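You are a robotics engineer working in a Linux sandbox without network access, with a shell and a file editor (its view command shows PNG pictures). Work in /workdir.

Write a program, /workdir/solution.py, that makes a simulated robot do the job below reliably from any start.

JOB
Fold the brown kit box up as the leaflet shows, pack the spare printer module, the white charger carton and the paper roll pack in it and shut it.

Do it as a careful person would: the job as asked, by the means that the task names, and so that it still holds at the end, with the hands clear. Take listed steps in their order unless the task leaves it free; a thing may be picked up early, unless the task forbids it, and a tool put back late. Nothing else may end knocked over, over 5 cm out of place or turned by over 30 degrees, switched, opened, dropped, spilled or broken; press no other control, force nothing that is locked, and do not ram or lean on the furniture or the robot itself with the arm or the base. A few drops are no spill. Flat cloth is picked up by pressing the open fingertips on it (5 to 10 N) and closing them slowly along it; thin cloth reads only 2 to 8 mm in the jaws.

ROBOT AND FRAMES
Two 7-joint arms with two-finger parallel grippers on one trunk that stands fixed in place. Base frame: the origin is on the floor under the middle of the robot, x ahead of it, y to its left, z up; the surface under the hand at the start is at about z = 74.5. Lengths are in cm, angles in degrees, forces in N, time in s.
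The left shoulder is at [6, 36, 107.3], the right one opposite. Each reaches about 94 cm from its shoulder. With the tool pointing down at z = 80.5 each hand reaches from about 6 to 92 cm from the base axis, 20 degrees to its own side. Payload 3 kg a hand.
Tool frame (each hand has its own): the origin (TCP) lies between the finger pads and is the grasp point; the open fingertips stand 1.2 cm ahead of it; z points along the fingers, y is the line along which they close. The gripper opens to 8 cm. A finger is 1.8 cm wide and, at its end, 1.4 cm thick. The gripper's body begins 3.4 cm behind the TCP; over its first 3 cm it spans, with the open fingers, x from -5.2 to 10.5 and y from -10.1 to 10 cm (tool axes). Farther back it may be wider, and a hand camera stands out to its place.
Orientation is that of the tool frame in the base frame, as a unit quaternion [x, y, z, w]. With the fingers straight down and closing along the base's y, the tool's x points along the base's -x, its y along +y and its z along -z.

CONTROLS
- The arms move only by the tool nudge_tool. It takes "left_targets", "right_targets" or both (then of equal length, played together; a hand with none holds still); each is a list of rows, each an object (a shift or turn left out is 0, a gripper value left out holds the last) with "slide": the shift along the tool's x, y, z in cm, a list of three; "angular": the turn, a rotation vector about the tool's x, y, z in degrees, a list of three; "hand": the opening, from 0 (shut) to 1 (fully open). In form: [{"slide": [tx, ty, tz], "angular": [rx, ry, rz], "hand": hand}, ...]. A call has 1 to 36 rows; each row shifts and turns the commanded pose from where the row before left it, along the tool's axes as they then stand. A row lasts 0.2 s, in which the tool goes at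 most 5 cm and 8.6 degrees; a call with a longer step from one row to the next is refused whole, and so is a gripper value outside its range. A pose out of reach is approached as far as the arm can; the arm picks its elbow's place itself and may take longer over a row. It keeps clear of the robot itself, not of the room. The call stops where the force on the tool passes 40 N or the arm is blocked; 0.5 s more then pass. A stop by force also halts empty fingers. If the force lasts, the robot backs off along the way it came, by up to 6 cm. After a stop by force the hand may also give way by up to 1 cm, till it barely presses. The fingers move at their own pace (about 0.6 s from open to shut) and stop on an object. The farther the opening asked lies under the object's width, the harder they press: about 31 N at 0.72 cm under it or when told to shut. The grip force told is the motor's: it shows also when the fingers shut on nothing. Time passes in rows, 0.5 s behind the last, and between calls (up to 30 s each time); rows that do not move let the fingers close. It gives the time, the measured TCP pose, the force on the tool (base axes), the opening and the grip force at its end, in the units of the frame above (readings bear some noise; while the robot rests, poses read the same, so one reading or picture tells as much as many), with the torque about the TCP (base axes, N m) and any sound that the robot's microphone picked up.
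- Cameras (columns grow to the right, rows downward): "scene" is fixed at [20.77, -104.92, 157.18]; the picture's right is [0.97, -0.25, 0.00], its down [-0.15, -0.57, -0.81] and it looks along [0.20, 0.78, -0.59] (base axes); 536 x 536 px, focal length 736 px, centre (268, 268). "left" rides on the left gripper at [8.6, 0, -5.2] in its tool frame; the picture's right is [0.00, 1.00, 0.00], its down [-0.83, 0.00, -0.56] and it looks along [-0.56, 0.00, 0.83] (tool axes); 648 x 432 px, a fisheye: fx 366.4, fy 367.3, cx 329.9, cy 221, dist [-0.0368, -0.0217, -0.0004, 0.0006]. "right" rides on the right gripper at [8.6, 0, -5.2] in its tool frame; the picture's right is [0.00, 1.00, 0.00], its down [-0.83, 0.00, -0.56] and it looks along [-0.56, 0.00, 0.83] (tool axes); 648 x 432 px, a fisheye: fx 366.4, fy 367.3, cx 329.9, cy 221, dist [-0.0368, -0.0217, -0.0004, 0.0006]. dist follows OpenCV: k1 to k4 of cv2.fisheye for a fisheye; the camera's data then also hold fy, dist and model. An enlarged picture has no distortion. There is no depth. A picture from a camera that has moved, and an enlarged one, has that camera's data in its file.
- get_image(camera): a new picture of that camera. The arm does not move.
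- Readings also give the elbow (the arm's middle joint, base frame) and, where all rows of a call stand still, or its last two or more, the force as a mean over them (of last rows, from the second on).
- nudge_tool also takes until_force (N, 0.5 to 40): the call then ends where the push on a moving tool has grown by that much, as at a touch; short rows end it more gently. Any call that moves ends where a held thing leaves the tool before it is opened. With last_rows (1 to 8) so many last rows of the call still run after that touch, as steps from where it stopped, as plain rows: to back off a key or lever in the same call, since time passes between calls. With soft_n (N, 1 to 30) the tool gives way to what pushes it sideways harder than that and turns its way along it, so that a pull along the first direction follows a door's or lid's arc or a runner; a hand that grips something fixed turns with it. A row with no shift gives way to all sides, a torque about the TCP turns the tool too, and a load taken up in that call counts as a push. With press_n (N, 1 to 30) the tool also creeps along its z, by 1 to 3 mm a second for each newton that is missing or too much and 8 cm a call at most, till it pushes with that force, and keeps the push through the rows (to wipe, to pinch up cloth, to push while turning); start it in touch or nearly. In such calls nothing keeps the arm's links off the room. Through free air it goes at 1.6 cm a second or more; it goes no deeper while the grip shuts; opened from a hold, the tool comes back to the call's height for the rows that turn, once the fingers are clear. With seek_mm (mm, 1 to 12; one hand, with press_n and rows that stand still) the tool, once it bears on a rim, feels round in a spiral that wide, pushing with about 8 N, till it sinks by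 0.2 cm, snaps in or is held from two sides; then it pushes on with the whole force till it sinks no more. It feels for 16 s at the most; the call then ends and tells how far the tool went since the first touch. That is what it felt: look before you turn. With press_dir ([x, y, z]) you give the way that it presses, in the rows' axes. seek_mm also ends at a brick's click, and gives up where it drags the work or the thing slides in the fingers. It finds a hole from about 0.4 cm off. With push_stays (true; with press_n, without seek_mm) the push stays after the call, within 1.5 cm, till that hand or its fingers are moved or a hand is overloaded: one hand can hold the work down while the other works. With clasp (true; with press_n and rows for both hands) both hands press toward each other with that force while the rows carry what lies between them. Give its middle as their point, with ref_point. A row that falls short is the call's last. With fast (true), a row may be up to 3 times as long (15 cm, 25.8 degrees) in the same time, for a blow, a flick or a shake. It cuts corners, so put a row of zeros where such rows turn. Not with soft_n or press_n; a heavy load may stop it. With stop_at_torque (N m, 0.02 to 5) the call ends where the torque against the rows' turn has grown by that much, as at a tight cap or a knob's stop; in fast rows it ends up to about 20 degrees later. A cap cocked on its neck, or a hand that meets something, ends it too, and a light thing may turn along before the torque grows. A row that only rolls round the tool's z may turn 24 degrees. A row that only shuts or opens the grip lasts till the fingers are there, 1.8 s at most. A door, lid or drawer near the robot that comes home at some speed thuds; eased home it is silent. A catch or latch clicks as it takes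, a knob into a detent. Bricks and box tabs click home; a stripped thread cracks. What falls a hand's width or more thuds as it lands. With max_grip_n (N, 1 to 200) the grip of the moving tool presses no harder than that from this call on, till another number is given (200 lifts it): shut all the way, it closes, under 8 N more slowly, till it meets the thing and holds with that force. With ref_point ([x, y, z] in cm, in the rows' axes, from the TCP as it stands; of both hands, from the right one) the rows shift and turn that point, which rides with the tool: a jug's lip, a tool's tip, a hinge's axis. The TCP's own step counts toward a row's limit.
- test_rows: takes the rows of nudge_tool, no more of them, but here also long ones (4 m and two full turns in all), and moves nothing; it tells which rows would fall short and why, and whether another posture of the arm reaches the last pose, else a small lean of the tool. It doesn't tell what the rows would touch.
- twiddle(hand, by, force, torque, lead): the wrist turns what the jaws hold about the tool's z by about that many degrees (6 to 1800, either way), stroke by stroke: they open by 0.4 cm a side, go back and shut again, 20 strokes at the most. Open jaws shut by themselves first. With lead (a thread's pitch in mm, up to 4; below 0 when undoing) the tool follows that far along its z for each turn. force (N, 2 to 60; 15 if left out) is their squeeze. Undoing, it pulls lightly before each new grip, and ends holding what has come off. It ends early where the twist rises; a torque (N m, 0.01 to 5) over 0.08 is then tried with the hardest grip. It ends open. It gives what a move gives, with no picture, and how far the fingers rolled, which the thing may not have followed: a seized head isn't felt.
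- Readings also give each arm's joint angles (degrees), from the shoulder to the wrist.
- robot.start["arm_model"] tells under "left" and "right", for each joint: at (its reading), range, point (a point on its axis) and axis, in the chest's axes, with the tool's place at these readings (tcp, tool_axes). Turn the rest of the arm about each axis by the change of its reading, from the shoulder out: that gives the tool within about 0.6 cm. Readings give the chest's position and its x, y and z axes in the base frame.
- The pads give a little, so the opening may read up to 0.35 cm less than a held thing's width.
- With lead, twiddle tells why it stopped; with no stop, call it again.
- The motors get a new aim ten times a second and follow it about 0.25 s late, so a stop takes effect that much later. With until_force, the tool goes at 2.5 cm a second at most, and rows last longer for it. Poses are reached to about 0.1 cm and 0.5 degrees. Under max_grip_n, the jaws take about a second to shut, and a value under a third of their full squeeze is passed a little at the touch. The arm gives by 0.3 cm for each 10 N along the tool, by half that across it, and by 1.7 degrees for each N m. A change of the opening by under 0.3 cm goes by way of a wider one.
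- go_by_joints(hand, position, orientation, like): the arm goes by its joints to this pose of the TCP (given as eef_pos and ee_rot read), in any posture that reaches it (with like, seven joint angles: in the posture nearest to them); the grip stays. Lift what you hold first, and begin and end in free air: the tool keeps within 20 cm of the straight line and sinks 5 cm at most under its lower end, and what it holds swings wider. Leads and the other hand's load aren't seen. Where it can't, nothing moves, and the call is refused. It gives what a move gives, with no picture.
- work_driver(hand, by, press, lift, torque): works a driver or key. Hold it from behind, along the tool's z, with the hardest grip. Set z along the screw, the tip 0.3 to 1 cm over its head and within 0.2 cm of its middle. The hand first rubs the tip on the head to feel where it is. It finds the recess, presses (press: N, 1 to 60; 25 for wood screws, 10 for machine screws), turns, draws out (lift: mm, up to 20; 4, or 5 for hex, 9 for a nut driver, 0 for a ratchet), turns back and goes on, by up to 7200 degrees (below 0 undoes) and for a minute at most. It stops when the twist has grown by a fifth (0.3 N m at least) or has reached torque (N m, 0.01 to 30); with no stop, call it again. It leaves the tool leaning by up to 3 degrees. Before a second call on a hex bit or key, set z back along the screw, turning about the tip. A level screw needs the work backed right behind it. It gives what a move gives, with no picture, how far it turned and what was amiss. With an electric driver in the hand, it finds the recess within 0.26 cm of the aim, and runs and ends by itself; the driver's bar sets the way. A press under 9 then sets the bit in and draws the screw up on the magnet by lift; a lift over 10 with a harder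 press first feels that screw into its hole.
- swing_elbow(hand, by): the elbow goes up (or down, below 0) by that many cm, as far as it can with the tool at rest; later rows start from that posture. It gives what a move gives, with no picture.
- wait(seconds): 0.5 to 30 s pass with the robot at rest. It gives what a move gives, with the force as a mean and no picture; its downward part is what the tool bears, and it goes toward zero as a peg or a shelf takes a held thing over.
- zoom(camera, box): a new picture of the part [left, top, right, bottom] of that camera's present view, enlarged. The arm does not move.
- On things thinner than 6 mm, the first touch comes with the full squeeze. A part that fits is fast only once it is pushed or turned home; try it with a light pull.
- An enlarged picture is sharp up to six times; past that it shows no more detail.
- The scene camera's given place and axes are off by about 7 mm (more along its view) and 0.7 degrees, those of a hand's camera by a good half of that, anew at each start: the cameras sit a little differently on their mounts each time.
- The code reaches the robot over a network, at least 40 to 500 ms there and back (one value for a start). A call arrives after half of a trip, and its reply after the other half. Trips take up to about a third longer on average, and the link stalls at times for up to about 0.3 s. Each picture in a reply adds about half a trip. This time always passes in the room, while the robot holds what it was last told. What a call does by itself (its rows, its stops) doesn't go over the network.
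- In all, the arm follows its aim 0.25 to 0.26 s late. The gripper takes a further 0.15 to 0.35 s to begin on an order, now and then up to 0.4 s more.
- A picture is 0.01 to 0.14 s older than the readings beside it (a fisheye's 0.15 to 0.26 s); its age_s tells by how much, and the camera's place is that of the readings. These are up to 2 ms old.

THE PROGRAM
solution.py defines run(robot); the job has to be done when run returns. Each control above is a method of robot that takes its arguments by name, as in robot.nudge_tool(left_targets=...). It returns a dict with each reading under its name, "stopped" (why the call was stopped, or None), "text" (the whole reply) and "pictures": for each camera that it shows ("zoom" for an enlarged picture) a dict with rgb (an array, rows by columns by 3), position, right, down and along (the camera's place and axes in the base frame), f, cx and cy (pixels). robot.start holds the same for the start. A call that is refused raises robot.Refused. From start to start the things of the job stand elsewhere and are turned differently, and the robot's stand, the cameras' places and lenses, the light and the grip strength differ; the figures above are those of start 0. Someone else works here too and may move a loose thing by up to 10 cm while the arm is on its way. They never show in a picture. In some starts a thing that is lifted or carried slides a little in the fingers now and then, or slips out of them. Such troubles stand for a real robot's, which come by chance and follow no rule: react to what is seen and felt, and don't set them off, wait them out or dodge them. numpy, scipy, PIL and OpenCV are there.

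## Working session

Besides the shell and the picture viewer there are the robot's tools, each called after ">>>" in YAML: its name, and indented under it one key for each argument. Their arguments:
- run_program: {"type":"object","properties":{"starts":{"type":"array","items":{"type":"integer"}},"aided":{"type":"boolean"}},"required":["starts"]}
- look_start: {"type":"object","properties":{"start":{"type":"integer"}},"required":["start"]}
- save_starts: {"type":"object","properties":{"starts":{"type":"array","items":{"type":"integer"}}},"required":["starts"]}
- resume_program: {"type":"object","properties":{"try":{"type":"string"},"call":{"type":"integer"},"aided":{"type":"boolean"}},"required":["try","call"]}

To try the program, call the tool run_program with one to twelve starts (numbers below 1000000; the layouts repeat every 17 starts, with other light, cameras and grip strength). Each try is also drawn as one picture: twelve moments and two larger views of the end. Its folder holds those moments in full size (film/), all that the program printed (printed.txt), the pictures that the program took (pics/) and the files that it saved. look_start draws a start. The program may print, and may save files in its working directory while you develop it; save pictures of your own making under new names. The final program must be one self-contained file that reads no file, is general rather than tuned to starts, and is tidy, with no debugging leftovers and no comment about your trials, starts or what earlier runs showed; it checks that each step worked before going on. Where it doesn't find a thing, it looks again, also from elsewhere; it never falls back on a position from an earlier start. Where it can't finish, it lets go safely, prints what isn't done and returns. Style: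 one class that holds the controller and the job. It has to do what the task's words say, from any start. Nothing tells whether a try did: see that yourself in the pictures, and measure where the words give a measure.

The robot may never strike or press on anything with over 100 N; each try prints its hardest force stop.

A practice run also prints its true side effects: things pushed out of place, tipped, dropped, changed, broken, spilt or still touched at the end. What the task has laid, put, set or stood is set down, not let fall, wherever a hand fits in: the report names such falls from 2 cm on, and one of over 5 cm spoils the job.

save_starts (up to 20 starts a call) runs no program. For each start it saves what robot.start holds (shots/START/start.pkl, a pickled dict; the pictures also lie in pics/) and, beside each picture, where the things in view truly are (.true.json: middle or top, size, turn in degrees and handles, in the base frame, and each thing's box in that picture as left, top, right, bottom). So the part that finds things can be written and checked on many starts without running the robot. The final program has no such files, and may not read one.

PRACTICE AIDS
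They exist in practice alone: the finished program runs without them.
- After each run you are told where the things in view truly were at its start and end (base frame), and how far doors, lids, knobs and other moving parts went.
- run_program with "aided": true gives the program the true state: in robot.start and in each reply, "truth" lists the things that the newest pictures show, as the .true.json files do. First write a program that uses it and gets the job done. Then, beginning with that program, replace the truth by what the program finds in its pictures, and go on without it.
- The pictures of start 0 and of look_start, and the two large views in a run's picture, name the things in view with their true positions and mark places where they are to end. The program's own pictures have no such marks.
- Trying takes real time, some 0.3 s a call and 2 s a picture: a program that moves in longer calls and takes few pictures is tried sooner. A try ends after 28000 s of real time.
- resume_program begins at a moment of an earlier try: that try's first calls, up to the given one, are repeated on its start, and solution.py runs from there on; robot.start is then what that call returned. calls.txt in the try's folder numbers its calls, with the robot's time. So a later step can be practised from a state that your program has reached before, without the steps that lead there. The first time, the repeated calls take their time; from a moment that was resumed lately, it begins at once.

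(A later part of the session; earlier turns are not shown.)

```bash
cd /workdir && cat src/a_head.py src/b_ctl.py
```

```text
"""Folds the kit box as its leaflet shows, packs three things in it and shuts it.

Lengths are in cm, angles in degrees, forces in N. The box frame has its origin on the table under
the middle of the box's floor; Y points to the front wall and X to the far side, away from the robot.
"""
from types import SimpleNamespace

import cv2
import numpy as np
from scipy.ndimage import map_coordinates
from scipy.optimize import least_squares, minimize
from scipy.spatial.transform import Rotation

X, Y, UP = np.eye(3)
DOWN = -UP
TABLE = 74.5
HANDS = ('left', 'right')

# The robot, with points of the hand in its tool frame.
SHOULDER = {'left': np.array([6., 36.]), 'right': np.array([6., -36.])}
LEAST_HEADING = {'left': -45., 'right': 70.}  # where each wrist's range of camera headings begins
TIP = np.array([0, 0, 1.2])
BACK_CORNER = np.array([-.9, 0, 1.2])  # the fingertips' edge away from the camera
CAMERA_CORNER = np.array([.9, 0, 1.2])
CAMERA = np.array([8.6, 0, -5.2])
CAMERA_AXES = np.array([[0, 1, 0], [-.8272, 0, -.562], [-.562, 0, .8272]]).T
HAND_OUTLINE = np.array([(x, y, -3.4) for x in (-3, 3) for y in (-10.1, 10.1)] + [(10.5, -2, -3.4), (10.5, 2, -3.4)]
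                        + [(x, y, -18) for x in (-6, 6) for y in (-6, 6)])
WIDEST = 8.

# The blank, lying flat: each panel's parent, a point of its crease, its outward direction, its outline.
CARD = .28
PANELS = {
    'floor': (None, None, None, [(-9.65, -7.88), (9.65, -7.88), (9.65, 7.88), (-9.65, 7.88)]),
    'front wall': ('floor', (0, 7.88), Y, [(-9.75, 7.88), (9.75, 7.88), (9.75, 13), (-9.75, 13)]),
    'wall top': ('front wall', (0, 13), Y, [(-9.35, 13), (9.35, 13), (9.35, 13.7), (-9.35, 13.7)]),
    'inner wall': ('wall top', (0, 13.7), Y, [(-9.35, 13.7), (9.35, 13.7), (9.1, 18.65), (-9.1, 18.65)]),
    'back wall': ('floor', (0, -7.88), -Y, [(-9.65, -7.88), (9.65, -7.88), (9.65, -13.05), (-9.65, -13.05)]),
    'lid': ('back wall', (0, -13.05), -Y, [(-9.2, -13.05), (9.2, -13.05), (9.2, -27.85), (-9.2, -27.85)]),
    'flap': ('lid', (0, -27.85), -Y, [(-8.7, -27.85), (8.7, -27.85), (7.5, -32.15), (-7.5, -32.15)]),
}
SIDES = {'near': -1, 'far': 1}
ENDS = {'back': -1, 'front': 1}
for _side, _x in SIDES.items():
    PANELS[f'{_side} side'] = ('floor', (9.66 * _x, 0), X * _x, np.multiply(
        [(9.66, -7.7), (14.7, -7.7), (14.7, 7.7), (9.66, 7.7)], (_x, 1)))
    PANELS[f'{_side} wing'] = ('lid', (9.2 * _x, 0), X * _x, np.multiply(
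        [(9.2, -13.7), (10, -13.9), (10.9, -14.5), (11.8, -15.5), (12.7, -16.9), (13.45, -18.4),
         (13.45, -25.6), (9.2, -27.25)], (_x, 1)))
    PANELS[f'{_side} tab'] = ('inner wall', (0, 18.65), Y, np.multiply(
        [(3.6, 18.65), (7, 18.65), (6.8, 18.95), (3.8, 18.95)], (_x, 1)))
    for _end, _y in ENDS.items():
        PANELS[f'{_side} {_end} ear'] = (f'{_side} side', (0, 7.55 * _y), Y * _y, np.multiply(
            [(9.95, 7.55), (14.55, 7.55), (14.55, 11.6), (13.55, 13.55), (9.95, 13.55)], (_x, _y)))

# What is packed: size (the jaws close across its second figure), place in the box,
# how far off its middle it is gripped, and how far the fingertips reach down its sides.
MODULE, CARTON, ROLLS = 'printer module', 'charger carton', 'paper roll pack'
THINGS = {
    MODULE: SimpleNamespace(size=(7.1, 5.6, 3.2), place=(-4.7, 1.25), off=0., depth=1.6),
    CARTON: SimpleNamespace(size=(7., 4.5, 2.8), place=(0., -4.3), off=.6, depth=1.5),
    ROLLS: SimpleNamespace(size=(6., 5.7, 3.), place=(5.1, 1.2), off=0., depth=1.9),
}

# The places (x, y, heading) at which both arms can work on the box without meeting each other,
# with the points of the box frame that card or hands reach there on the leaflet's side.
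STATIONS = {
    'near side': ((42, -10, -5), [(14.7, 13.5, 0), (14.7, -13.5, 0), (13.5, -25.6, 0)]),
    'walls': ((42, -16, -8), [(26.6, -2.5, 4.7), (26.6, -8.5, 4.7), (24.3, 12, 5.9), (25.4, -12, 7.2), (13.5, -25.6, 0)]),
    'far wing': ((43, -8, -5), [(21.2, -19, 0), (21.2, -25, 0), (10, 8, 0)]),
    'lid': ((50, -2, -5), [(10.5, 8, 0), (11.5, -8, 0), (11.5, -36, 0)]),
}
LEAFLET_SLOPE = .65  # how far its face leans back for each cm of height

# Pictures are redrawn as maps of the table's plane, with a colour class for each cell.
CELL = .125
UNSEEN, MAT, BROWN, PALE, GREEN, BLUE, YELLOW, RED, DARK = range(9)


def unit(vector):
    return np.asarray(vector, float) / np.linalg.norm(vector)


def cos_sin(angle):
    return np.cos(np.radians(angle)), np.sin(np.radians(angle))


def level(heading):
    """The level unit vector with this heading."""
    return np.array([*cos_sin(heading), 0.])


def upright(angle):
    """The unit vector of the YZ plane that is raised from Y by this angle."""
    return np.array([0., *cos_sin(angle)])


def turn(axis, angle):
    return Rotation.from_rotvec(unit(axis) * angle, degrees=True).as_matrix()


def pointing_down(camera, toward=X, lean=0.):
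    """Tool axes with the fingers down and the camera on the given side, the hand leant toward a side."""
    return turn(np.cross(UP, toward), lean) @ np.column_stack([camera, np.cross(DOWN, camera), DOWN])


def rows_along(start, way, step, swing):
    """Rows of nudge_tool along a list of (position, axes[, opening]), each with the pose it leads to."""
    (position, axes), rows = start, []
    for goal, goal_axes, *opening in way:
        spin = Rotation.from_matrix(axes.T @ goal_axes).as_rotvec(degrees=True)
        count = max(1, int(np.ceil(max(np.linalg.norm(goal - position) / step, np.linalg.norm(spin) / swing))))
        shift = (goal - position) / count
        for _ in range(count):
            row = {'slide': (axes.T @ shift).tolist(), 'angular': (spin / count).tolist()}
            if opening:
                row['hand'] = float(np.clip(opening[0] / WIDEST, 0, 1))
            position = position + shift
            axes = axes @ Rotation.from_rotvec(spin / count, degrees=True).as_matrix()
            rows.append((row, position, axes))
    return rows


def project(picture, rays):
    """Pixels of a fisheye picture for rays given in the camera's axes."""
    radius = np.maximum(np.hypot(rays[..., 0], rays[..., 1]), 1e-9)
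    angle = np.arctan2(radius, rays[..., 2])
    scale = angle * np.polyval([*picture['dist'][::-1], 1], angle ** 2) / radius
    return np.stack([picture['cx'] - .5 + picture['f'] * rays[..., 0] * scale,
                     picture['cy'] - .5 + picture['fy'] * rays[..., 1] * scale], -1).astype(np.float32)


def shadow(points, eye):
    """Where points seem to lie on the table as seen from the eye."""
    return eye[:2] + (points[..., :2] - eye[:2]) * (eye[2] - TABLE) / (eye[2] - points[..., 2:])


def placed(points, place):
    """Base coordinates of points of a body that stands on the table at (x, y, heading)."""
    return np.asarray(points, float) @ turn(UP, place[2]).T + [place[0], place[1], TABLE]


def folded(folds):
    """Each panel's rotation and shift from its flat position, for the given crease angles."""
    frames = {}
    for name, (parent, crease, outward, _) in PANELS.items():
        if parent is None:
            frames[name] = np.eye(3), np.zeros(3)
            continue
        axes, shift = frames[parent]
        hinge, bend = np.array([*crease, CARD / 2]), turn(np.cross(outward, UP), folds[name])
        frames[name] = axes @ bend, shift + axes @ (hinge - bend @ hinge)
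    return frames


def prism(outline, height):
    return np.array([[(*corner, z) for corner in outline] for z in (0, height)], float)


def disc_mean(mask, radius):
    """The share of set cells within this radius of each cell."""
    size = 2 * int(radius / CELL) + 1
    disc = cv2.getStructuringElement(cv2.MORPH_ELLIPSE, (size, size)).astype(np.float32)
    return cv2.filter2D(mask.astype(np.float32), -1, disc / disc.sum())


class KitBoxPacker:
    """The controller and the job. A step that goes wrong raises RuntimeError or returns False."""

    def __init__(self, robot):
        self.robot, self.reply = robot, robot.start
        self.aim = {hand: self.pose(hand) for hand in HANDS}  # the commanded poses
        self.mounts = {hand: np.zeros(6) for hand in HANDS}  # each camera's shift and turn on its mount
        self.rim_spots = {name: self.spots_along(np.array(panel[3], float)) for name, panel in PANELS.items()}
        self.place = np.array([45., -15., 0.])  # the box's x, y and heading; found in the survey
        self.folds = {name: 0. for name in PANELS if name != 'floor'}
        self.things = {}  # where each thing was seen last
        self.leaflet = None
        self.stations = {}
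        self.holding = False  # whether the left hand pinches the front wall
        self.clicks = 0

    # ------------------------------------------------------------------ moving

    @property
    def axes(self):
        return turn(UP, self.place[2])

    def pose(self, hand):
        return (np.array(self.reply[f'{hand}_eef_pos'], float),
                Rotation.from_quat(self.reply[f'{hand}_ee_rot']).as_matrix())

    def force(self, hand):
        return np.array(self.reply.get(f'{hand}_mean force', self.reply[f'{hand}_force']), float)

    def put(self, axes, point, where):
        """The tool pose with these axes that has a point of the tool at a place, all in the box frame."""
        return placed(np.asarray(where, float) - axes @ point, self.place), self.axes @ axes

    def where(self, hand, point=(0, 0, 0), measured=False):
        """Where a point of the tool is, in the box frame."""
        position, axes = self.pose(hand) if measured else self.aim[hand]
        return self.axes.T @ (position + axes @ point - placed((0, 0, 0), self.place))

    def move(self, step=4., swing=8., rest=0, exact=True, **orders):
        """Leads one or both hands along their ways; tells whether a touch ended the move."""
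        rows = {hand: rows_along(self.aim[hand], orders.pop(hand), step, swing) for hand in HANDS if hand in orders}
        count = max(map(len, rows.values())) + rest
        for way in rows.values():
            way += [({}, *way[-1][1:])] * (count - len(way))
        for first in range(0, count, 36):
            parts = {hand: way[first:first + 36] for hand, way in rows.items()}
            self.reply = self.robot.nudge_tool(
                **{f'{hand}_targets': [row for row, _, _ in part] for hand, part in parts.items()}, **orders)
            stopped = self.reply['stopped']
            self.clicks += sum(line.count('click') for line in self.reply['text'].split('\n') if 'heard' in line)
            missed = [self.follow(hand, part, orders) for hand, part in parts.items()]
            if stopped and 'until_force' not in orders:
                raise RuntimeError(stopped)
            if exact and any(missed):
                raise RuntimeError('a pose was out of reach')
            if stopped:
                return True
        return False

    def follow(self, hand, rows, orders):
        """Keeps track of a hand's commanded pose after a call; tells whether it fell short."""
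        position, axes = self.pose(hand)
        short, stopped = f'{hand} hand out of reach' in self.reply['text'], self.reply['stopped']
        if short or stopped and 'until_force' not in orders:
            self.aim[hand] = position, axes
        elif stopped:
            passed = rows_along(self.aim[hand], [row[1:] for row in rows], .02, 8.)
            self.aim[hand] = min(passed, key=lambda row: np.linalg.norm(row[1] - position))[1:]
        else:
            self.aim[hand] = rows[-1][1:]
        if 'press_n' in orders:
            aim, aim_axes = self.aim[hand]
            push = aim_axes @ orders['press_dir']
            self.aim[hand] = aim + push * ((position - aim) @ push + .025 * orders['press_n']), aim_axes
        return short and np.linalg.norm(position - rows[-1][1]) > .6

    def go(self, hand, *way, **orders):
        return self.move(**{hand: list(way)}, **orders)

    def shift(self, hand, by, **orders):
        """Shifts a hand by a vector of the box frame."""
        position, axes = self.aim[hand]
        return self.go(hand, (position + self.axes @ by, axes), **orders)

    def stay(self, hand, rows, **orders):
        self.go(hand, self.aim[hand], rest=rows - 1, **orders)

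    def grip(self, hand, opening, **orders):
        self.go(hand, (*self.aim[hand], opening), rest=5, **orders)
        return self.reply[f'{hand}_opening']

    def pressing(self, hand, direction, force):
        return dict(press_n=force, press_dir=(self.aim[hand][1].T @ self.axes @ direction).tolist())

    @staticmethod
    def wrist_way(hand, start, end):
        """Tool axes between two others, with the wrist turning the way that its range allows."""
        def split(axes):
            tilt = Rotation.align_vectors([axes[:, 2]], [DOWN])[0]
            camera = tilt.inv().apply(axes[:, 0])
            return np.array([*tilt.as_rotvec(),
                             (np.degrees(np.arctan2(camera[1], camera[0])) - LEAST_HEADING[hand]) % 360
                             + LEAST_HEADING[hand]])

        return [Rotation.from_rotvec(mix[:3]).as_matrix() @ pointing_down(level(mix[3]))
                for mix in np.linspace(split(start), split(end), 5)[1:]]

    def travel(self, height=14., exact=True, **goals):
        """Takes hands up to this height over the table, across and down to their goals."""
        ways = {}
        for hand, (goal, goal_axes, *opening) in goals.items():
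            position, axes = self.aim[hand]
            start, end = (np.array([*point[:2], max(point[2], TABLE + height)]) for point in (position, goal))
            across = zip(np.linspace(start, end, 5)[1:], self.wrist_way(hand, axes, goal_axes))
            ways[hand] = [(start, axes), *((*pose, *opening) for pose in across), (goal, goal_axes)]
        self.move(**ways, rest=1, exact=exact)
        self.aim.update({hand: self.pose(hand) for hand in goals})

    def fly(self, hand, goal, height=14.):
        """Travels to just over a pose, then settles into it with the drift of the flight taken out."""
        self.travel(height, **{hand: (goal[0] + .7 * UP, *goal[1:])})
        self.go(hand, goal, step=.5)

    @staticmethod
    def standby(hand):
        return np.array([44., 30. if hand == 'left' else -48., TABLE + 26]), pointing_down(-X)

    def pin(self, hand, spot, axes, opening, force):
        """Holds the card down with the fingertips at a spot of the box frame."""
        lowest = CAMERA_CORNER if axes[2, 0] < 0 else BACK_CORNER
        self.fly(hand, (*self.put(axes, lowest, (*spot, 1.2)), opening))
        self.touch_down(hand, force)

    def touch_down(self, hand, force):
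        if not self.shift(hand, 3 * DOWN, step=.4, until_force=3):
            raise RuntimeError('there was nothing to press on')
        self.stay(hand, 6, push_stays=True, **self.pressing(hand, DOWN, force))

    def unpin(self, hand):
        """Takes the load off a pressing hand. A stop by force as the card comes free does no harm."""
        self.shift(hand, .9 * UP, step=.3, until_force=40)
        self.aim[hand] = self.pose(hand)

    def let_go(self):
        """Lets go of the box and takes both hands up and away."""
        if self.holding:
            self.release_front()
        for hand in HANDS:
            if self.aim[hand][0][2] < TABLE + 12:
                self.unpin(hand)
        self.travel(20., exact=False, **{hand: self.standby(hand) for hand in HANDS})
```

```bash
cd /workdir && cat src/c_see.py src/dev.py
```

```text
    # ------------------------------------------------------------------ seeing

    def shoot(self, hand, centre, half=40):
        """Takes a picture with a hand's camera and redraws it as a map of the table around the centre."""
        picture = self.robot.get_image(camera=hand)['pictures'][hand]
        return self.redraw(picture, hand, self.reply[f'{hand}_opening'], centre, half)

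    def redraw(self, picture, hand, opening, centre, half):
        shot = SimpleNamespace(hand=hand, corner=np.asarray(centre[:2], float) - half, picture=picture)
        shot.eye, shot.axes = self.camera(shot, self.mounts[hand])
        classes, brownness = self.classify(picture['rgb'])
        for side in (-1, 1):
            finger = np.array([(x * width, side * (opening / 2 + y), z) for x in (-1, 1)
                               for width, thickness, z in ((.9, 1.4, 1.2), (1.3, 2.8, -3.4)) for y in (0, thickness)])
            outline = cv2.convexHull(project(picture, (finger - CAMERA) @ CAMERA_AXES)).astype(np.int32)
            cv2.fillConvexPoly(classes, outline, UNSEEN)
            cv2.polylines(classes, [outline], True, UNSEEN, 44)
        steps = np.arange(0, 2 * half, CELL)
        cells = np.stack(np.broadcast_arrays(shot.corner[0] + steps, shot.corner[1] + steps[:, None], TABLE), -1)
        pixels = project(picture, (cells - shot.eye) @ shot.axes)
        shot.classes = cv2.remap(classes, pixels, None, cv2.INTER_NEAREST)
        shot.brownness = cv2.remap(brownness, pixels, None, cv2.INTER_LINEAR)
        shot.card = (shot.classes == BROWN).astype(np.float32) - (shot.classes == MAT)
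        return shot

    @staticmethod
    def camera(shot, mount):
        """The camera's place and axes, with the shift and turn of its mount put right."""
        axes = np.column_stack([shot.picture[key] for key in ('right', 'down', 'along')])
        return (shot.picture['position'] + axes @ mount[:3],
                axes @ Rotation.from_rotvec(mount[3:], degrees=True).as_matrix())

    @staticmethod
    def classify(rgb):
        """Each pixel's colour class, and a measure that runs from -1 on the mat to 1 on card."""
        red, green, blue = np.moveaxis(cv2.GaussianBlur(rgb.astype(np.float32), (0, 0), .8) + 6, -1, 0)
        tint = np.stack([(green - red) / (green + red), (green - blue) / (green + blue)], -1)
        bright = (red + green + blue) / 3
        on_mat = (tint[..., 0] > .08) & (tint[..., 1] > 0) & (bright > 35)
        on_card = (tint[..., 0] < -.03) & (tint[..., 1] > .07) & (tint[..., 1] < .25) & (bright > 50)
        mat = np.median(tint[on_mat], 0) if on_mat.sum() > 2000 else np.array([.2, .08])
        card = np.median(tint[on_card], 0) if on_card.sum() > 4000 else mat + [-.28, .05]
        grey = (mat + card) / 2 - [.06, .105]
        samples = [mat, card, grey, mat + [.16, .1], grey + [.3, -.25], grey + [-.08, .55], grey + [-.5, 0]]
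        classes = np.argmin([np.sum((tint - sample) ** 2, -1) for sample in samples], 0).astype(np.uint8) + MAT
        lit = np.median(bright[on_mat]) if on_mat.any() else bright.mean()
        classes[(classes == PALE) & (bright < .62 * lit) | (bright < .22 * lit)] = DARK
        return classes, (1 - 2 * (tint[..., 0] - card[0]) / (mat[0] - card[0])).astype(np.float32)

    @staticmethod
    def fill(shot, bodies, shape=None, corner=None):
        """The cells of a map that convex bodies, given by their corners, cover."""
        mask = np.zeros(shape or shot.classes.shape, np.uint8)
        for corners in bodies:
            cells = (shadow(corners.reshape(-1, 3), shot.eye) - (shot.corner if corner is None else corner)) / CELL
            cv2.fillConvexPoly(mask, cv2.convexHull(np.round(cells * 16).astype(np.int32)), 1, shift=4)
        return mask

    def silhouette(self, shot, place, folds):
        return self.fill(shot, [placed(prism(PANELS[name][3], CARD) @ axes.T + shift, place)
                                for name, (axes, shift) in folded(folds).items()])

    def rim(self, place, folds):
        """Points along all panels' edges, on both faces of the card, and the edges' directions."""
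        points, directions = [], []
        for name, (axes, shift) in folded(folds).items():
            spots, along = self.rim_spots[name]
            points.append(spots @ axes.T + shift)
            directions.append(along @ axes.T)
        return placed(np.concatenate(points, 1), place), np.concatenate(directions) @ turn(UP, place[2]).T

    @staticmethod
    def spots_along(outline):
        spots, along = [], []
        for start, end in zip(outline, np.roll(outline, -1, 0)):
            length = np.linalg.norm(end - start)
            for distance in np.arange(.45, length - .4, .5):
                spots.append(start + (end - start) * distance / length)
                along.append((*(end - start) / length, 0))
        return prism(spots, CARD), np.array(along)

    def match_edges(self, shot, place, folds, reach):
        """Pairs the model's outline with the places where card gives way to the mat."""
        def read(cells, where, order=0):
            return map_coordinates(cells, np.moveaxis((where - shot.corner) / CELL, -1, 0)[::-1], order=order)

        points, directions = self.rim(place, folds)
        seen = shadow(points, shot.eye)
        normals = (shadow(points[0] + .01 * directions, shot.eye) - seen[0])[:, ::-1] * [1, -1]
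        lengths = np.linalg.norm(normals, axis=1, keepdims=True)
        normals /= np.maximum(lengths, 1e-9)
        covered, middle = self.silhouette(shot, place, folds), seen.mean(0)
        normals[read(covered, middle + .45 * normals) > 0] *= -1
        outer = np.where((np.sum((seen[1] - seen[0]) * normals, 1) > 0)[:, None], seen[1], seen[0])
        free = lengths[:, 0] > .003
        for distance in (.2, .5, .9):
            free &= read(covered, outer + distance * normals) == 0
        for distance in (-.9, .9):
            free &= np.isin(read(shot.classes, outer + distance * normals), (MAT, BROWN))
        offsets = np.arange(-reach - .4, reach + .45, .1)
        lines = outer[:, None] + offsets[:, None] * normals[:, None]
        value, kind = read(shot.brownness, lines, 1), read(shot.classes, lines)
        crossing = (value[:, 4:-5] > 0) & (value[:, 5:-4] <= 0) & (kind[:, 1:-8] == BROWN) & (kind[:, 9:] == MAT)
        nearest = np.argmin(np.where(crossing, np.abs(offsets[4:-5]), np.inf), 1) + 4
        index = np.flatnonzero(free & crossing.any(1))
        inside, outside = value[index, nearest[index]], value[index, nearest[index] + 1]
        found = lines[index, nearest[index]] + (.1 * inside / (inside - outside))[:, None] * normals[index]
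        rays = (np.column_stack([found, np.full(len(found), TABLE)]) - shot.eye) @ shot.axes
        return SimpleNamespace(index=index, normals=normals[index], rays=rays, wanted=int(free.sum()))

    def fit_box(self, shots, place, folds, hands=()):
        """Refines the box's place, its bent creases and the mounts of these hands' cameras from the outline.

        Returns them with the share of the outline that lies where the model has it.
        """
        loose = [name for name, angle in folds.items() if angle and name not in ('wall top', 'inner wall')]
        start = np.concatenate([place, [folds[name] for name in loose], *(self.mounts[hand] for hand in hands)])
        spread = np.concatenate([[50.] * 3, [6.] * len(loose), [.5] * 6 * len(hands)])

        def unpack(values):
            mounts = dict(zip(hands, values[3 + len(loose):].reshape(-1, 6)))
            return values[:3], {**folds, **dict(zip(loose, values[3:]))}, {**self.mounts, **mounts}

        def gaps(values):
            place, folds, mounts = unpack(values)
            points, result = self.rim(place, folds)[0], []
            for shot, match in zip(shots, matches):
                eye, axes = self.camera(shot, mounts[shot.hand])
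                away = shadow(points[:, match.index], eye) - shadow(eye + match.rays @ axes.T, eye)
                result.append(np.sum(away * match.normals, -1).max(0))
            return np.concatenate(result)

        values = start
        for reach in (1.6, 1., .6, .3):
            matches = [self.match_edges(shot, *unpack(values)[:2], reach + .6 * bool(hands)) for shot in shots]
            if sum(len(match.index) for match in matches) < 30:
                return (*unpack(start), 0.)
            values = least_squares(lambda v: np.concatenate([gaps(v), .12 * (v - start) / spread]), values,
                                   loss='cauchy', f_scale=reach / 3, x_scale=spread.clip(0, 6), max_nfev=6).x
        return (*unpack(values), np.sum(np.abs(gaps(values)) < .25) / sum(match.wanted for match in matches))

    def search_box(self, shot, headings):
        """The place, anywhere on the map, at which the box in its present shape covers the most card."""
        def coarse(cells):
            return cv2.resize(cells.astype(np.float32), None, fx=.25, fy=.25, interpolation=cv2.INTER_AREA)

        card, best = cv2.copyMakeBorder(coarse(shot.card), *[20] * 4, cv2.BORDER_CONSTANT, value=0), None
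        middle = shot.corner + CELL * len(shot.card) / 2
        for heading in headings:
            mask = coarse(self.silhouette(shot, (*middle, heading), self.folds))
            left, top, width, height = cv2.boundingRect((mask > 0).astype(np.uint8))
            scores = cv2.matchTemplate(card, mask[top:top + height, left:left + width], cv2.TM_CCORR)
            _, score, _, spot = cv2.minMaxLoc(scores)
            if best is None or score > best[0]:
                best = score, np.array([*(middle + 4 * CELL * (np.subtract(spot, (left, top)) - 20)), heading])
        return best[1]

    def locate(self, shot, *unsure):
        """Finds the box in a shot, with the angles of the unsure creases; tells whether it was found."""
        for search in (False, True):
            place = self.search_box(shot, self.place[2] + np.arange(-45, 46, 3)) if search else self.place
            place, folds, _, share = self.fit_box([shot], place, self.folds)
            for name in unsure:
                expected = self.folds[name]
                folds[name] = max(np.arange(1., 112, 4), key=lambda angle: (
                    np.sum(shot.card * self.silhouette(shot, place, {**folds, name: angle})) * CELL ** 2
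                    - .03 * abs(angle - expected)))
            if unsure:
                place, folds, _, share = self.fit_box([shot], place, folds)
            if share > .7:
                self.place, self.folds = place, folds
                return True
        return False

    def find_thing(self, shot, name, near=None, within=14., floor=0.):
        """A thing's place (x, y, heading of its first side) in a shot, or None."""
        classes = shot.classes
        pale, neutral = classes == PALE, np.isin(classes, (PALE, DARK))
        if name == MODULE:
            evidence = disc_mean(classes == DARK, 2.8) / .7
        elif name == CARTON:
            evidence = (.6 * disc_mean(pale | (classes == BLUE), 2.6) - 2 * disc_mean(classes == GREEN, 3.5)
                        + np.minimum(.4, 4 * disc_mean(classes == BLUE, 3.5)))
        else:
            evidence = np.minimum(disc_mean(classes == GREEN, 3.2) / .35, disc_mean(pale, 3.2) / .25).clip(0, 1.2)
        ring = (disc_mean(neutral, 8) * 64 - disc_mean(neutral, 6) * 36) / 28
        allowed = np.zeros_like(classes)
        if np.any(classes == MAT):
            mat = cv2.morphologyEx((classes == MAT).astype(np.uint8), cv2.MORPH_OPEN, np.ones((9, 9)))
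            cv2.fillConvexPoly(allowed, cv2.convexHull(cv2.findNonZero(mat)), 1)
        if near is not None:
            seen = (shadow(np.array([*near[:2], TABLE + 2]), shot.eye) - shot.corner) / CELL
            allowed &= cv2.circle(np.zeros_like(classes), seen.astype(int).tolist(), int(within / CELL), 1, -1)
        _, score, _, spot = cv2.minMaxLoc((evidence - 1.5 * ring) * allowed)
        if score < .4:
            return None
        return self.fit_thing(shot, name, shot.corner + CELL * np.array(spot), floor)

    def fit_thing(self, shot, name, spot, floor):
        length, width, height = THINGS[name].size
        if name == ROLLS:
            body = np.array([(x * ((length - height) / 2 + height / 2 * np.sin(t)), y * width / 2,
                              height / 2 * (1 + np.cos(t)))
                             for x in (-1, 1) for y in (-1, 1) for t in np.linspace(0, np.pi, 7)])
        else:
            body = prism([(x * length / 2, y * width / 2) for x in (-1, 1) for y in (-1, 1)], height)
        size, corner = int(18 / CELL), spot - 9
        centre = ((corner - shot.corner) / CELL + (size - 1) / 2).tolist()

        def patch(cells):
            return cv2.getRectSubPix(cells.astype(np.float32), (size, size), centre)

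        own = {MODULE: (DARK, PALE, YELLOW), CARTON: (PALE, BLUE, DARK), ROLLS: (PALE, GREEN, DARK)}[name]
        signs = cv2.GaussianBlur(patch(np.isin(shot.classes, own) - np.abs(shot.card)), (0, 0), 1.5)

        def cover(place):
            return self.fill(shot, [placed(body + floor * UP, place)], signs.shape, corner)

        def misfit(place):
            return -np.sum(signs * cover(place))

        middle = spot + (shot.eye[:2] - spot) * (floor + height / 2) / (shot.eye[2] - TABLE)
        starts = sorted(((*middle, heading) for heading in range(0, 180, 15)), key=misfit)[:4]
        place = min((minimize(misfit, start, method='Nelder-Mead', options=dict(
            initial_simplex=start + np.vstack([np.zeros(3), np.diag([.6, .6, 8])]), xatol=.03, fatol=2))
            for start in starts), key=lambda result: result.fun).x
        if name == ROLLS:
            band = np.argwhere(patch(shot.classes == GREEN) * cover(place) > .5)[:, ::-1]
            if len(band) > 20 and np.var(band @ level(place[2])[:2]) < np.var(band @ level(place[2] + 90)[:2]):
                place[2] += 90
        return place if -misfit(place) > .45 * cover(place).sum() else None

    @staticmethod
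    def borders(shots, before, after):
        """The points at which, going away from the robot, one colour class gives way to another."""
        points = []
        for shot in shots:
            first, second = (np.isin(shot.classes, kinds) for kinds in (before, after))
            step = first[:, :-12] & first[:, 3:-9] & second[:, 8:-4] & second[:, 12:]
            points.append(shot.corner + CELL * (np.argwhere(step[::4])[:, ::-1] * [1, 4] + [6, 0]))
        return np.concatenate(points)

    def find_leaflet(self, shots):
        """The ends of the leaflet's foot, the right one first, or None."""
        points = self.borders(shots, (MAT,), (PALE,))
        points = points[(points[:, 0] > 50) & (points[:, 0] < 90) & (points[:, 1] > -62)]
        best = points[:0]
        for heading in range(-40, 41):
            depth = points @ level(heading)[:2]
            counts, edges = np.histogram(depth, np.arange(0, 130, .5))
            middle = edges[np.argmax(np.convolve(counts, [1, 2, 1], 'same'))] + .25
            if np.sum(np.abs(depth - middle) < .75) > len(best):
                best = points[np.abs(depth - middle) < .75]
        if len(best) < 60:
            return None
        line, ends = np.polyfit(best[:, 1], best[:, 0], 1), np.percentile(best[:, 1], [1, 99])
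        return np.column_stack([np.polyval(line, ends), ends])

    def find_table_edge(self, shots):
        """The x at which the table begins."""
        points = self.borders(shots, (PALE, DARK), (MAT,))
        points = points[(points[:, 0] < 48) & (points[:, 1] > -55)]
        counts, edges = np.histogram(points[:, 0], np.arange(0, 50, 1.5))
        return edges[np.argmax(counts)] + .75



import json, pickle, base64, time
np.set_printoptions(suppress=True, precision=2, linewidth=200)
class Spy:
    def __init__(s, robot): s.r=robot; s.start=robot.start; s.Refused=robot.Refused; s.n=OFFSET; s.truth={}; s.see(robot.start); s.log=open('log.txt','w'); s.owner=None
    def see(s, r):
        for t in r.get('truth',[]): s.truth[t['name']]=t
    def angles(s): return ' '.join(f"{''.join(w[0] for w in k[14:].split())}={t['now']:.0f}" for k,t in sorted(s.truth.items()) if 'now' in t and abs(t['now'])>.5)
    def __getattr__(s, name):
        def call(**kw):
            import sys
            r=getattr(s.r,name)(**kw); s.n+=1; s.see(r); o=s.owner
            f=sys._getframe(); names=[]
            while f and len(names)<3:
                if f.f_code.co_name not in ('call','move','go','shift','stay','fly','travel'): names.append(f'{f.f_code.co_name}:{f.f_lineno}')
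                f=f.f_back
            line=f"#{s.n} {r.get('time',0):.0f} {'<'.join(names[:2])} "
            if name=='nudge_tool':
                for h in HANDS:
                    if h+'_targets' in kw: line+=f"{h[0]}{o.axes.T@(r[h+'_eef_pos']-placed((0,0,0),o.place))} F{np.round(o.axes.T@r.get(h+'_mean force',r[h+'_force']),1)} o{r[h+'_opening']} "
                b=s.truth.get('brown kit box')
                if b: line+=f"box{np.round(o.axes.T@(b['centre']-placed((0,0,0),o.place)),1)} {(b['yaw']-o.place[2])%360-180:.0f} "
                line+=s.angles()+(' STOP '+r['stopped'][:150] if r['stopped'] else '')
                line+=''.join(' !!'+l[:160] for l in r['text'].split('\n') if 'out of reach' in l or 'heard' in l)
            s.log.write(line+'\n'); s.log.flush()
            return r
        return call
class Dev(KitBoxPacker):
    KEYS=('mounts','place','folds','things','leaflet','stations','holding','clicks','aim')
    def attempt(self, what, step, arguments, creases):
        pickle.dump(({k:getattr(self,k) for k in self.KEYS},what),open(f'state_{self.robot.n}.pkl','wb'))
        self.robot.log.write(f'== {what} at {self.robot.n}\n')
        if STOP and what.startswith(STOP): return False
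        ok=super().attempt(what, step, arguments, creases)
        b=self.robot.truth.get('brown kit box')
        e=np.array([*(self.place[:2]-b['centre'][:2]),(self.place[2]-b['yaw'])%360-180]) if b else self.place
        line=f"#{self.robot.n} {what[5:]} {'' if ok else 'FAILED'} {e} "+' '.join(f'{self.folds[c]:.0f}' for c in creases)
        self.robot.log.write('   '+line+' | '+self.robot.angles()+'\n')
        if what.startswith('find'): self.robot.log.write(f'   {self.mounts} {self.leaflet} {self.stations}\n')
        if VERBOSE or not ok: print(line)
        return ok
    def locate(self, shot, *unsure):
        ok=super().locate(shot,*unsure)
        self.robot.log.write(f"   locate {ok} {self.place} share {self.fit_box([shot],self.place,self.folds)[3]:.2f} "+' '.join(f"{''.join(w[0] for w in k.split())}={v:.0f}" for k,v in self.folds.items() if v)+'\n')
        return ok
    def find_thing(self, shot, name, **kw):
        p=super().find_thing(shot,name,**kw); t=[t for k,t in self.robot.truth.items() if name in k]
        self.robot.log.write(f"   find {name} {p} true {[(x['centre'],x['yaw'],x['tilt']) for x in t]}\n")
        return p
    def steps(self):
        steps=super().steps()
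        while FIRST and steps[0][0]!=FIRST: steps.pop(0)
        return steps
def run(robot):
    global FIRST
    spy=Spy(robot); job=spy.owner=Dev(spy); FIRST=None
    if STATE:
        state,FIRST=pickle.loads(base64.b64decode(STATE)); job.__dict__.update(state)
    job.work()
```

```bash
cd /workdir && sed -n 1,330p src/d_job.py
```

```text
    # ------------------------------------------------------------------ looking

    @staticmethod
    def viewpoint(target, distance, heading=180., lean=30.):
        """The tool pose, with open fingers, whose camera looks at a point of the table from this distance."""
        axes = pointing_down(level(heading), level(heading), -lean)
        eye = np.array([*target[:2], TABLE]) - distance * axes @ CAMERA_AXES[:, 2]
        return eye - axes @ CAMERA, axes, WIDEST

    def look(self, hand, target, distance, heading=180., lean=30., half=40., clear=False):
        """Takes a shot of the table around the target; with clear, the other hand makes way."""
        goals = {other: self.standby(other) for other in HANDS if clear}
        self.travel(exact=False, **{**goals, hand: self.viewpoint(target, distance, heading, lean)})
        return self.shoot(hand, target, half)

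    def look_at_box(self, *unsure, middle=(0, -7), heading=180., lean=30.):
        """Measures the box's place and the angles of the unsure creases, from farther away if need be."""
        target = placed((*middle, 0), self.place)
        for distance, swing in ((38, 0), (46, 35), (50, -35)):
            shot = self.look('right', target, distance, heading + swing, lean, clear=not self.holding)
            if self.locate(shot, *unsure):
                return shot
        raise RuntimeError('the box is not to be seen')

    def survey(self):
        """Finds the blank, the leaflet and the table's edge, and how both cameras sit on their mounts."""
        self.travel(exact=False, left=self.viewpoint((52, 20), 52, lean=15), right=self.viewpoint((52, -26), 52, lean=15))
        shots = [self.shoot('right', (52, -22), 45), self.shoot('left', (52, 5))]
        for heading in (270, 350):
            place = self.search_box(shots[0], np.arange(-90, 90, 3))
            shots.append(self.look('right', placed((0, -7, 0), place), 38, heading, 25))
        self.travel(exact=False, right=self.standby('right'), left=self.viewpoint((52, 2), 52, lean=15))
        shots.append(self.shoot('left', (52, -5)))
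        shots.append(self.look('left', placed((0, 6, 0), place), 32, 100, 20))
        place, _, mounts, share = self.fit_box(shots, place, self.folds, HANDS)
        if share < .8:
            return False
        self.place, self.mounts = place, mounts
        self.leaflet = self.find_leaflet(shots)
        edge = self.find_table_edge(shots)
        self.stations = {name: self.station(place, reach, edge) for name, (place, reach) in STATIONS.items()}
        return True

    def past_leaflet(self, points):
        """How far points stand past the leaflet's leaning face; negative ones are clear of it."""
        if self.leaflet is None:
            return np.full(len(points), -np.inf)
        along = unit(self.leaflet[1] - self.leaflet[0])
        offsets = points[:, :2] - self.leaflet.mean(0)
        beside = np.abs(offsets @ along) - np.linalg.norm(self.leaflet[1] - self.leaflet[0]) / 2 - 1
        return np.minimum(offsets @ [along[1], -along[0]] - LEAFLET_SLOPE * (points[:, 2] - TABLE), -beside)

    def station(self, place, reach, edge):
        """Shifts a work station so that the box bears on the table and the work clears the leaflet."""
        place = np.array([max(place[0], edge + 9), *place[1:]], float)
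        while self.past_leaflet(placed(reach, place)).max() > -1 and place[0] > edge + 7:
            place[0] -= .25
        return place

    def look_for_things(self, names):
        """Finds these things on the table, from other places too if need be; gives the first shot."""
        missing, first = set(names), None
        for target, heading in (((52, 14), 180), ((58, 0), 180), ((50, 26), 180), ((50, 8), 100), ((45, -12), 150)):
            shot = self.look('left', target, 48, heading, 15, clear=True)
            first = first or shot
            for name in sorted(missing):
                place = self.find_thing(shot, name)
                if place is not None:
                    self.things[name] = place
                    missing.remove(name)
            if not missing:
                return first
        raise RuntimeError(f'not to be seen: {", ".join(sorted(missing))}')

    def look_at_thing(self, name):
        """Measures a thing's place from close by."""
        for _ in range(3):
            target = self.things[name]
            away = target[:2] - SHOULDER['left']
            far = np.linalg.norm(away) > 66
            heading = 180 + np.degrees(np.arctan2(away[1], away[0])) * far
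            shot = self.look('left', target, 28, heading, 3 if far else 22, half=24, clear=True)
            place = self.find_thing(shot, name, near=target)
            if place is None:
                self.look_for_things([name])
                continue
            self.things[name] = place
            if np.linalg.norm(place[:2] - target[:2]) < 4:
                return
        raise RuntimeError(f'the {name} is not to be seen from close by')

    # ------------------------------------------------------------------ carrying things

    def grasps(self, name, wide=False):
        """The ways to grip a thing where it lies, the best first; the cost grows with what is in the way."""
        thing, place, options = THINGS[name], self.things[name], []
        for quarter in range(0, 4, 1 if wide else 2):
            heading = (place[2] + 90 * quarter + 60) % 360 - 60
            camera, width = level(heading), thing.size[1 - quarter % 2]
            homeward = np.array([*SHOULDER['left'] - place[:2], 0])
            lean = np.clip(3.5 * (np.linalg.norm(homeward) - 76), 0, 16)
            axes = pointing_down(camera, camera * np.sign(camera @ homeward), lean)
            tip = np.array([*place[:2], TABLE + thing.size[2] - thing.depth]) - thing.off * camera * (not wide)
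            opening = min(WIDEST, width + 1.6)
            fingers = tip + np.array([(x, side * (opening / 2 + y), 0) for x in (-1, 1) for side in (-1, 1)
                                      for y in (0, 1.9)]) @ axes.T
            cost = (max(0, self.past_leaflet(tip + (HAND_OUTLINE - TIP) @ axes.T).max() + 1)
                    + lean / 8 * (1 - abs(camera @ unit(homeward))) + 3 * (heading < -15))
            for other in self.things.keys() - {name}:
                local = (fingers - placed((0, 0, 0), self.things[other])) @ turn(UP, self.things[other][2])
                gap = (np.abs(local[:, :2]) - np.divide(THINGS[other].size[:2], 2)).max(1).min()
                cost += max(0, .3 - gap)
            options.append(SimpleNamespace(
                cost=cost, liking=cost + .3 * (quarter % 2) + abs(heading - 180) / 900, heading=heading, lean=lean,
                pose=(tip - axes @ TIP, axes), width=width, opening=opening, across=quarter % 2))
        return sorted(options, key=lambda option: option.liking)

    def pick(self, name, grasp, lift):
        """Grips a thing and lifts it."""
        position, axes = grasp.pose
        hover = THINGS[name].depth + 1
        self.fly('left', (position + hover * UP, axes, grasp.opening))
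        if self.go('left', grasp.pose, step=.5, until_force=5) and self.pose('left')[0][2] > position[2] + .4:
            raise RuntimeError(f'a finger met something beside the {name}')
        if abs(self.grip('left', 0, max_grip_n=20) - grasp.width) > .5:
            self.grip('left', grasp.opening)
            raise RuntimeError(f'the {name} was not between the fingers')
        self.shift('left', lift * UP, step=2)

    def set_down(self, name, grasp, pose):
        """Carries the gripped thing level to over a pose, lowers it till it stands and lets go."""
        (position, axes), (goal, goal_axes) = self.aim['left'], pose
        if self.leaflet is not None and position[0] > self.leaflet[1, 0] - 3:
            self.go('left', (np.array([self.leaflet[1, 0] - 3, *position[1:]]), axes), step=3)
        self.travel(0., left=(np.array([*goal[:2], position[2]]), goal_axes))
        if abs(self.reply['left_opening'] - grasp.width) > 1:
            raise RuntimeError(f'the {name} slipped out')
        self.go('left', (np.array([*goal[:2], position[2] - .3]), goal_axes), step=.5)
        self.go('left', (goal + .5 * DOWN, goal_axes), step=.3, until_force=3)
        self.grip('left', grasp.width + .6, max_grip_n=200)
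        self.shift('left', 7 * UP, step=1.5)

    def work_area(self):
        """The outline of the part of the table that the box and the fingers will sweep."""
        corners = [placed([(x, y, 0) for x in (-wide, wide) for y in (-33, front)], place) for place, wide, front in (
            (self.place, 13, 17), (self.stations['near side'], 17, 19.5), (self.stations['walls'], 17, 23),
            (self.stations['lid'], 14, 12))]
        return cv2.convexHull(np.concatenate(corners)[:, :2].astype(np.float32))

    def clear_the_way(self):
        """Moves aside each thing that lies in the work area or could not be packed from where it lies."""
        area = self.work_area()

        def clearance(point):
            return -cv2.pointPolygonTest(area, (float(point[0]), float(point[1])), True)

        for _ in range(7):
            shot = self.look_for_things(THINGS)
            awkward = [name for name, place in self.things.items()
                       if clearance(place) < 4.4 or self.grasps(name)[0].cost > .2 or self.grasps(name)[0].lean]
            if not awkward:
                return True
            name = min(awkward, key=lambda name: self.grasps(name, wide=True)[0].liking
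                       - (clearance(self.things[name]) < 4.4))
            self.look_at_thing(name)
            own = self.fill(shot, [placed(prism([(x, y) for x in (-5, 5) for y in (-4.2, 4.2)], 3.5), self.things[name])])
            room = cv2.erode(((shot.classes == MAT) | (own > 0)).astype(np.uint8),
                             np.ones((int(9 / CELL), int(9.5 / CELL))), borderValue=0)
            spots = [spot for spot in shot.corner + 8 * CELL * np.argwhere(room[::8, ::8])[:, ::-1]
                     if clearance(spot) > 5.2 and 30 < np.linalg.norm(spot - SHOULDER['left']) < 70
                     and self.past_leaflet(np.array([[*spot, TABLE]]))[0] < -12
                     and all(np.linalg.norm(spot - place[:2]) > 9 for other, place in self.things.items() if other != name)]
            if not spots:
                raise RuntimeError(f'there is no room to put the {name} aside')
            spot = min(spots, key=lambda spot: np.linalg.norm(spot - self.things[name][:2]))
            grasp = self.grasps(name, wide=True)[0]
            heading = min((90, 270) if grasp.across else (0, 180), key=lambda angle: abs(angle - grasp.heading))
            spin, (position, axes) = turn(UP, heading - grasp.heading), grasp.pose
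            self.pick(name, grasp, 4.)
            offset = position - [*self.things[name][:2], 0]
            self.set_down(name, grasp, (np.array([*spot, 0]) + spin @ offset, spin @ axes))
        return False

    # ------------------------------------------------------------------ folding the tray

    def drag(self, station):
        """Slides the blank to a station with the right hand's fingertips."""
        goal, spot, axes = self.stations[station], (4, -3), pointing_down(-X)
        for _ in range(4):
            if np.all(np.abs(self.place - goal) < (1, 1, 2.5)):
                return
            self.pin('right', spot, axes, WIDEST, 12)
            point = self.where('right')
            inward = np.array([min(self.place[0], goal[0], self.place[0] - 1), *self.place[1:]])
            places = [*np.linspace(inward, goal, 5)]
            self.go('right', *((placed(point, place), turn(UP, place[2]) @ axes) for place in places),
                    step=1.5, swing=3, rest=1, **self.pressing('right', DOWN, 12))
            self.place = goal.copy()
            self.unpin('right')
            self.look_at_box()
        raise RuntimeError('the blank does not slide')

    def peel(self, hand, hinge, outward, length, top, lean, force):
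        """Lifts a panel that lies flat on the table by its edge.

        The fingers push against the edge, walk it up by rocking from one to the other, get under it and rise.
        """
        gap, half = 2., 2.4
        flat = pointing_down(outward)
        along = flat[:, 1]
        first, second = BACK_CORNER + half * Y, BACK_CORNER - half * Y
        twist, rock = np.degrees(.13 / half), np.degrees(.3 / half)

        def axes(roll, yaw, leaning=0.):
            return (turn(np.cross(UP, outward), leaning) @ turn(np.cross(outward, along), yaw * twist)
                    @ turn(np.cross(along, UP), roll * rock) @ flat)

        def height():
            return min(self.where(hand, (x, y, 1.24), True)[2] for x in (-.9, .9) for y in (-half, half))

        start = np.array([*(hinge + (length + .5) * outward + half * along)[:2], .7])
        self.fly(hand, (*self.put(axes(0, 1), first, start), gap))
        self.shift(hand, (.32 - height()) * UP, step=.2, rest=1)
        for _ in range(5):
            self.shift(hand, (.11 - height()) * UP, step=.12, rest=1)
            if self.shift(hand, -1.4 * outward, step=.15, until_force=2.5) and height() < .19:
                break
            self.shift(hand, (start - self.where(hand, first)) @ outward * outward, step=.3)
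        else:
            raise RuntimeError('the edge of the card was not felt')
        self.stay(hand, 2, **self.pressing(hand, -outward, force))
        edge, pivot, way = self.where(hand, first) @ outward, self.where(hand, second), []
        for roll, yaw, give in ((.35, 1, .05), (.7, 1, .15), (1, 1, .25), (1, .4, .4), (1, 0, .6), (1, -.4, .4), (1, -1, .25)):
            tool = axes(roll, yaw)
            behind = max(0, outward @ tool @ (second - first))
            way.append(self.put(tool, second, pivot + outward * (edge - pivot @ outward - give / length + behind)))
        self.go(hand, *way, **self.pressing(hand, -outward, force))
        contact, lowest, way = second - .5 * UP, np.degrees(.6 / length), []
        origin = self.where(hand, contact)
        for part in np.linspace(0, 1, 10)[1:]:
            inward, rise = np.subtract(cos_sin(lowest + part * (top - lowest)), cos_sin(lowest)) * length
            way.append(self.put(axes(max(0, 1 - 1.5 * part), -min(1, 3 - 3 * part), lean * part), contact,
                                origin + (inward - .1 * rise) * outward + rise * UP))
        self.go(hand, *way, rest=1, **self.pressing(hand, -outward, force))

    def fold_side(self, side):
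        """Creases a side well past upright, so that it springs back to upright."""
        sign, name = SIDES[side], f'{side} side'
        worker, holder = HANDS if side == 'near' else HANDS[::-1]
        self.drag('near side' if side == 'near' else 'walls')
        outward, hinge = sign * X, np.array([9.66 * sign, -5.5 * sign, CARD / 2])

        def under(angle, radius, lean):
            cos, sin = cos_sin(angle)
            return self.put(pointing_down(outward, outward, lean), BACK_CORNER,
                            hinge + radius * (cos * outward + sin * UP) + CARD / 2 * (sin * outward - cos * UP))

        holding = pointing_down(-outward, -outward, 15 if side == 'near' else 0)
        self.travel(**{worker: self.put(pointing_down(outward), TIP, (17 * sign, -11 * sign, 11)),
                       holder: self.put(holding, TIP, (-6 * sign, 5.5 * sign, 11))})
        self.pin(holder, (-5 * sign, 4.4 * sign), holding, 4.8, 22)
        if self.folds[name] < 35:
            self.peel(worker, hinge, outward, 5.05 * cos_sin(self.folds[name])[0], 36, 20, 6)
        else:
            self.fly(worker, (*under(15, 6, 20), 2.))
        self.go(worker, *map(under, np.linspace(40, 161, 16), np.linspace(4.3, 4.2, 16), np.linspace(20, 28, 16)),
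                step=1.5, rest=41)
        self.go(worker, *map(under, np.linspace(135, 75, 5), np.linspace(4.2, 4.6, 5), np.linspace(28, 15, 5)), step=1.5)
        self.shift(worker, (2 * sign, -5.5 * sign, 8))
        self.unpin(holder)
        self.folds.update({name: 90., f'{side} back ear': -25., f'{side} front ear': -25.})
        self.look_at_box(name)
        return self.folds[name] > 83

    def swing_ear(self, hand, pose_at, clearance):
        """Sweeps an ear well past square with the shut fingers and lets it spring back."""
        self.fly(hand, (*pose_at(0, clearance), 0), 10.)
        self.go(hand, *map(pose_at, np.linspace(0, 156, 12)), step=1.2, rest=15)
        self.go(hand, *map(pose_at, (130, 110, 90, 75, 60)), step=1.5)

    def fold_front_ears(self):
        self.drag('walls')
        self.travel(left=self.put(pointing_down(-X), TIP, (-8, 18, 13)))
        self.pin('right', (0, -17), pointing_down(-Y), WIDEST, 14)
        for side, sign in SIDES.items():
            def pose_at(angle, clearance=0.):
                mirror = np.array([sign, 1, 1])
                facing = level(max(angle, 45)) * mirror
                return self.put(pointing_down(facing, facing, np.interp(angle, (30, 90, 130), (10, 6, 0))), TIP,
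                                ((9.66, 7.55, 1.3) + 4 * level(angle + 90) + (1.04 + clearance) * level(angle)) * mirror)

            self.swing_ear('left', pose_at, 4.2)
            self.shift('left', 5.5 * UP)
            self.go('left', *(self.put(pointing_down(sign * X), BACK_CORNER, (x * sign, 5, z))
                              for x, z in ((12.5, 7), (12.5, 3.8), (11, 3.8))))
            self.shift('left', -2 * sign * X, step=.3, until_force=2.5)
            self.shift('left', 1.5 * sign * X, step=.5)
            self.folds[f'{side} front ear'] = 88.
        self.shift('left', 8 * UP)
        self.unpin('right')
        self.look_at_box('near front ear', 'far front ear')
        return min(self.folds['near front ear'], self.folds['far front ear']) > 45

    def fork(self, toward, camera, finger, where, lean, gap):
        """The pose with the inner tip of the finger behind (-1) or ahead (1) at a place, and the opening."""
        side = finger * np.sign(pointing_down(camera)[:, 1] @ toward)
        return *self.put(pointing_down(camera, toward, lean), TIP + side * gap / 2 * Y, where), gap

    def fold_front_wall(self):
        """Raises the front wall, rolls its inner wall over the ears and presses the tabs into their slots."""
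        def behind_inner_wall(wall, bend, distance, lean):
            return self.put(pointing_down(Y, Y, lean), BACK_CORNER, (0, 7.88, CARD / 2) + 5.12 * upright(wall)
                            + .7 * upright(wall + bend / 2) + distance * upright(wall + bend)
                            + CARD / 2 * upright(wall + bend - 90))

        def astride(y, z, lean, gap=4.3):
            return self.fork(Y, -X, -1, (-3.3, y, z), lean, gap)

        self.drag('walls')
        self.pin('right', (4, -10), pointing_down(-X, Y, .5), WIDEST, 20)
        if self.folds['front wall'] < 20:
            self.peel('left', np.array([0, 7.88, CARD / 2]), Y, 10.77, 30, 0, 5)
            self.go('left', *(behind_inner_wall(*stage) for stage in (
                (25, 20, 4.7, 3), (35, 25, 4.3, 10), (50, 32, 4, 15), (65, 40, 3.7, 15), (80, 48, 3.5, 15),
                (88, 58, 3.5, 15), (88, 75, 3.5, 15), (88, 92, 3.5, 15))), step=1., rest=3)
            self.go('left', *(behind_inner_wall(wall, bend, 3.5, 15) for wall, bend in ((80, 65), (60, 50), (38, 30))),
                    step=1.5)
            self.shift('left', (0, 2, 5))
        clicks = self.clicks
        self.fly('left', astride(15.5, 7.2, 20), 13.)
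```

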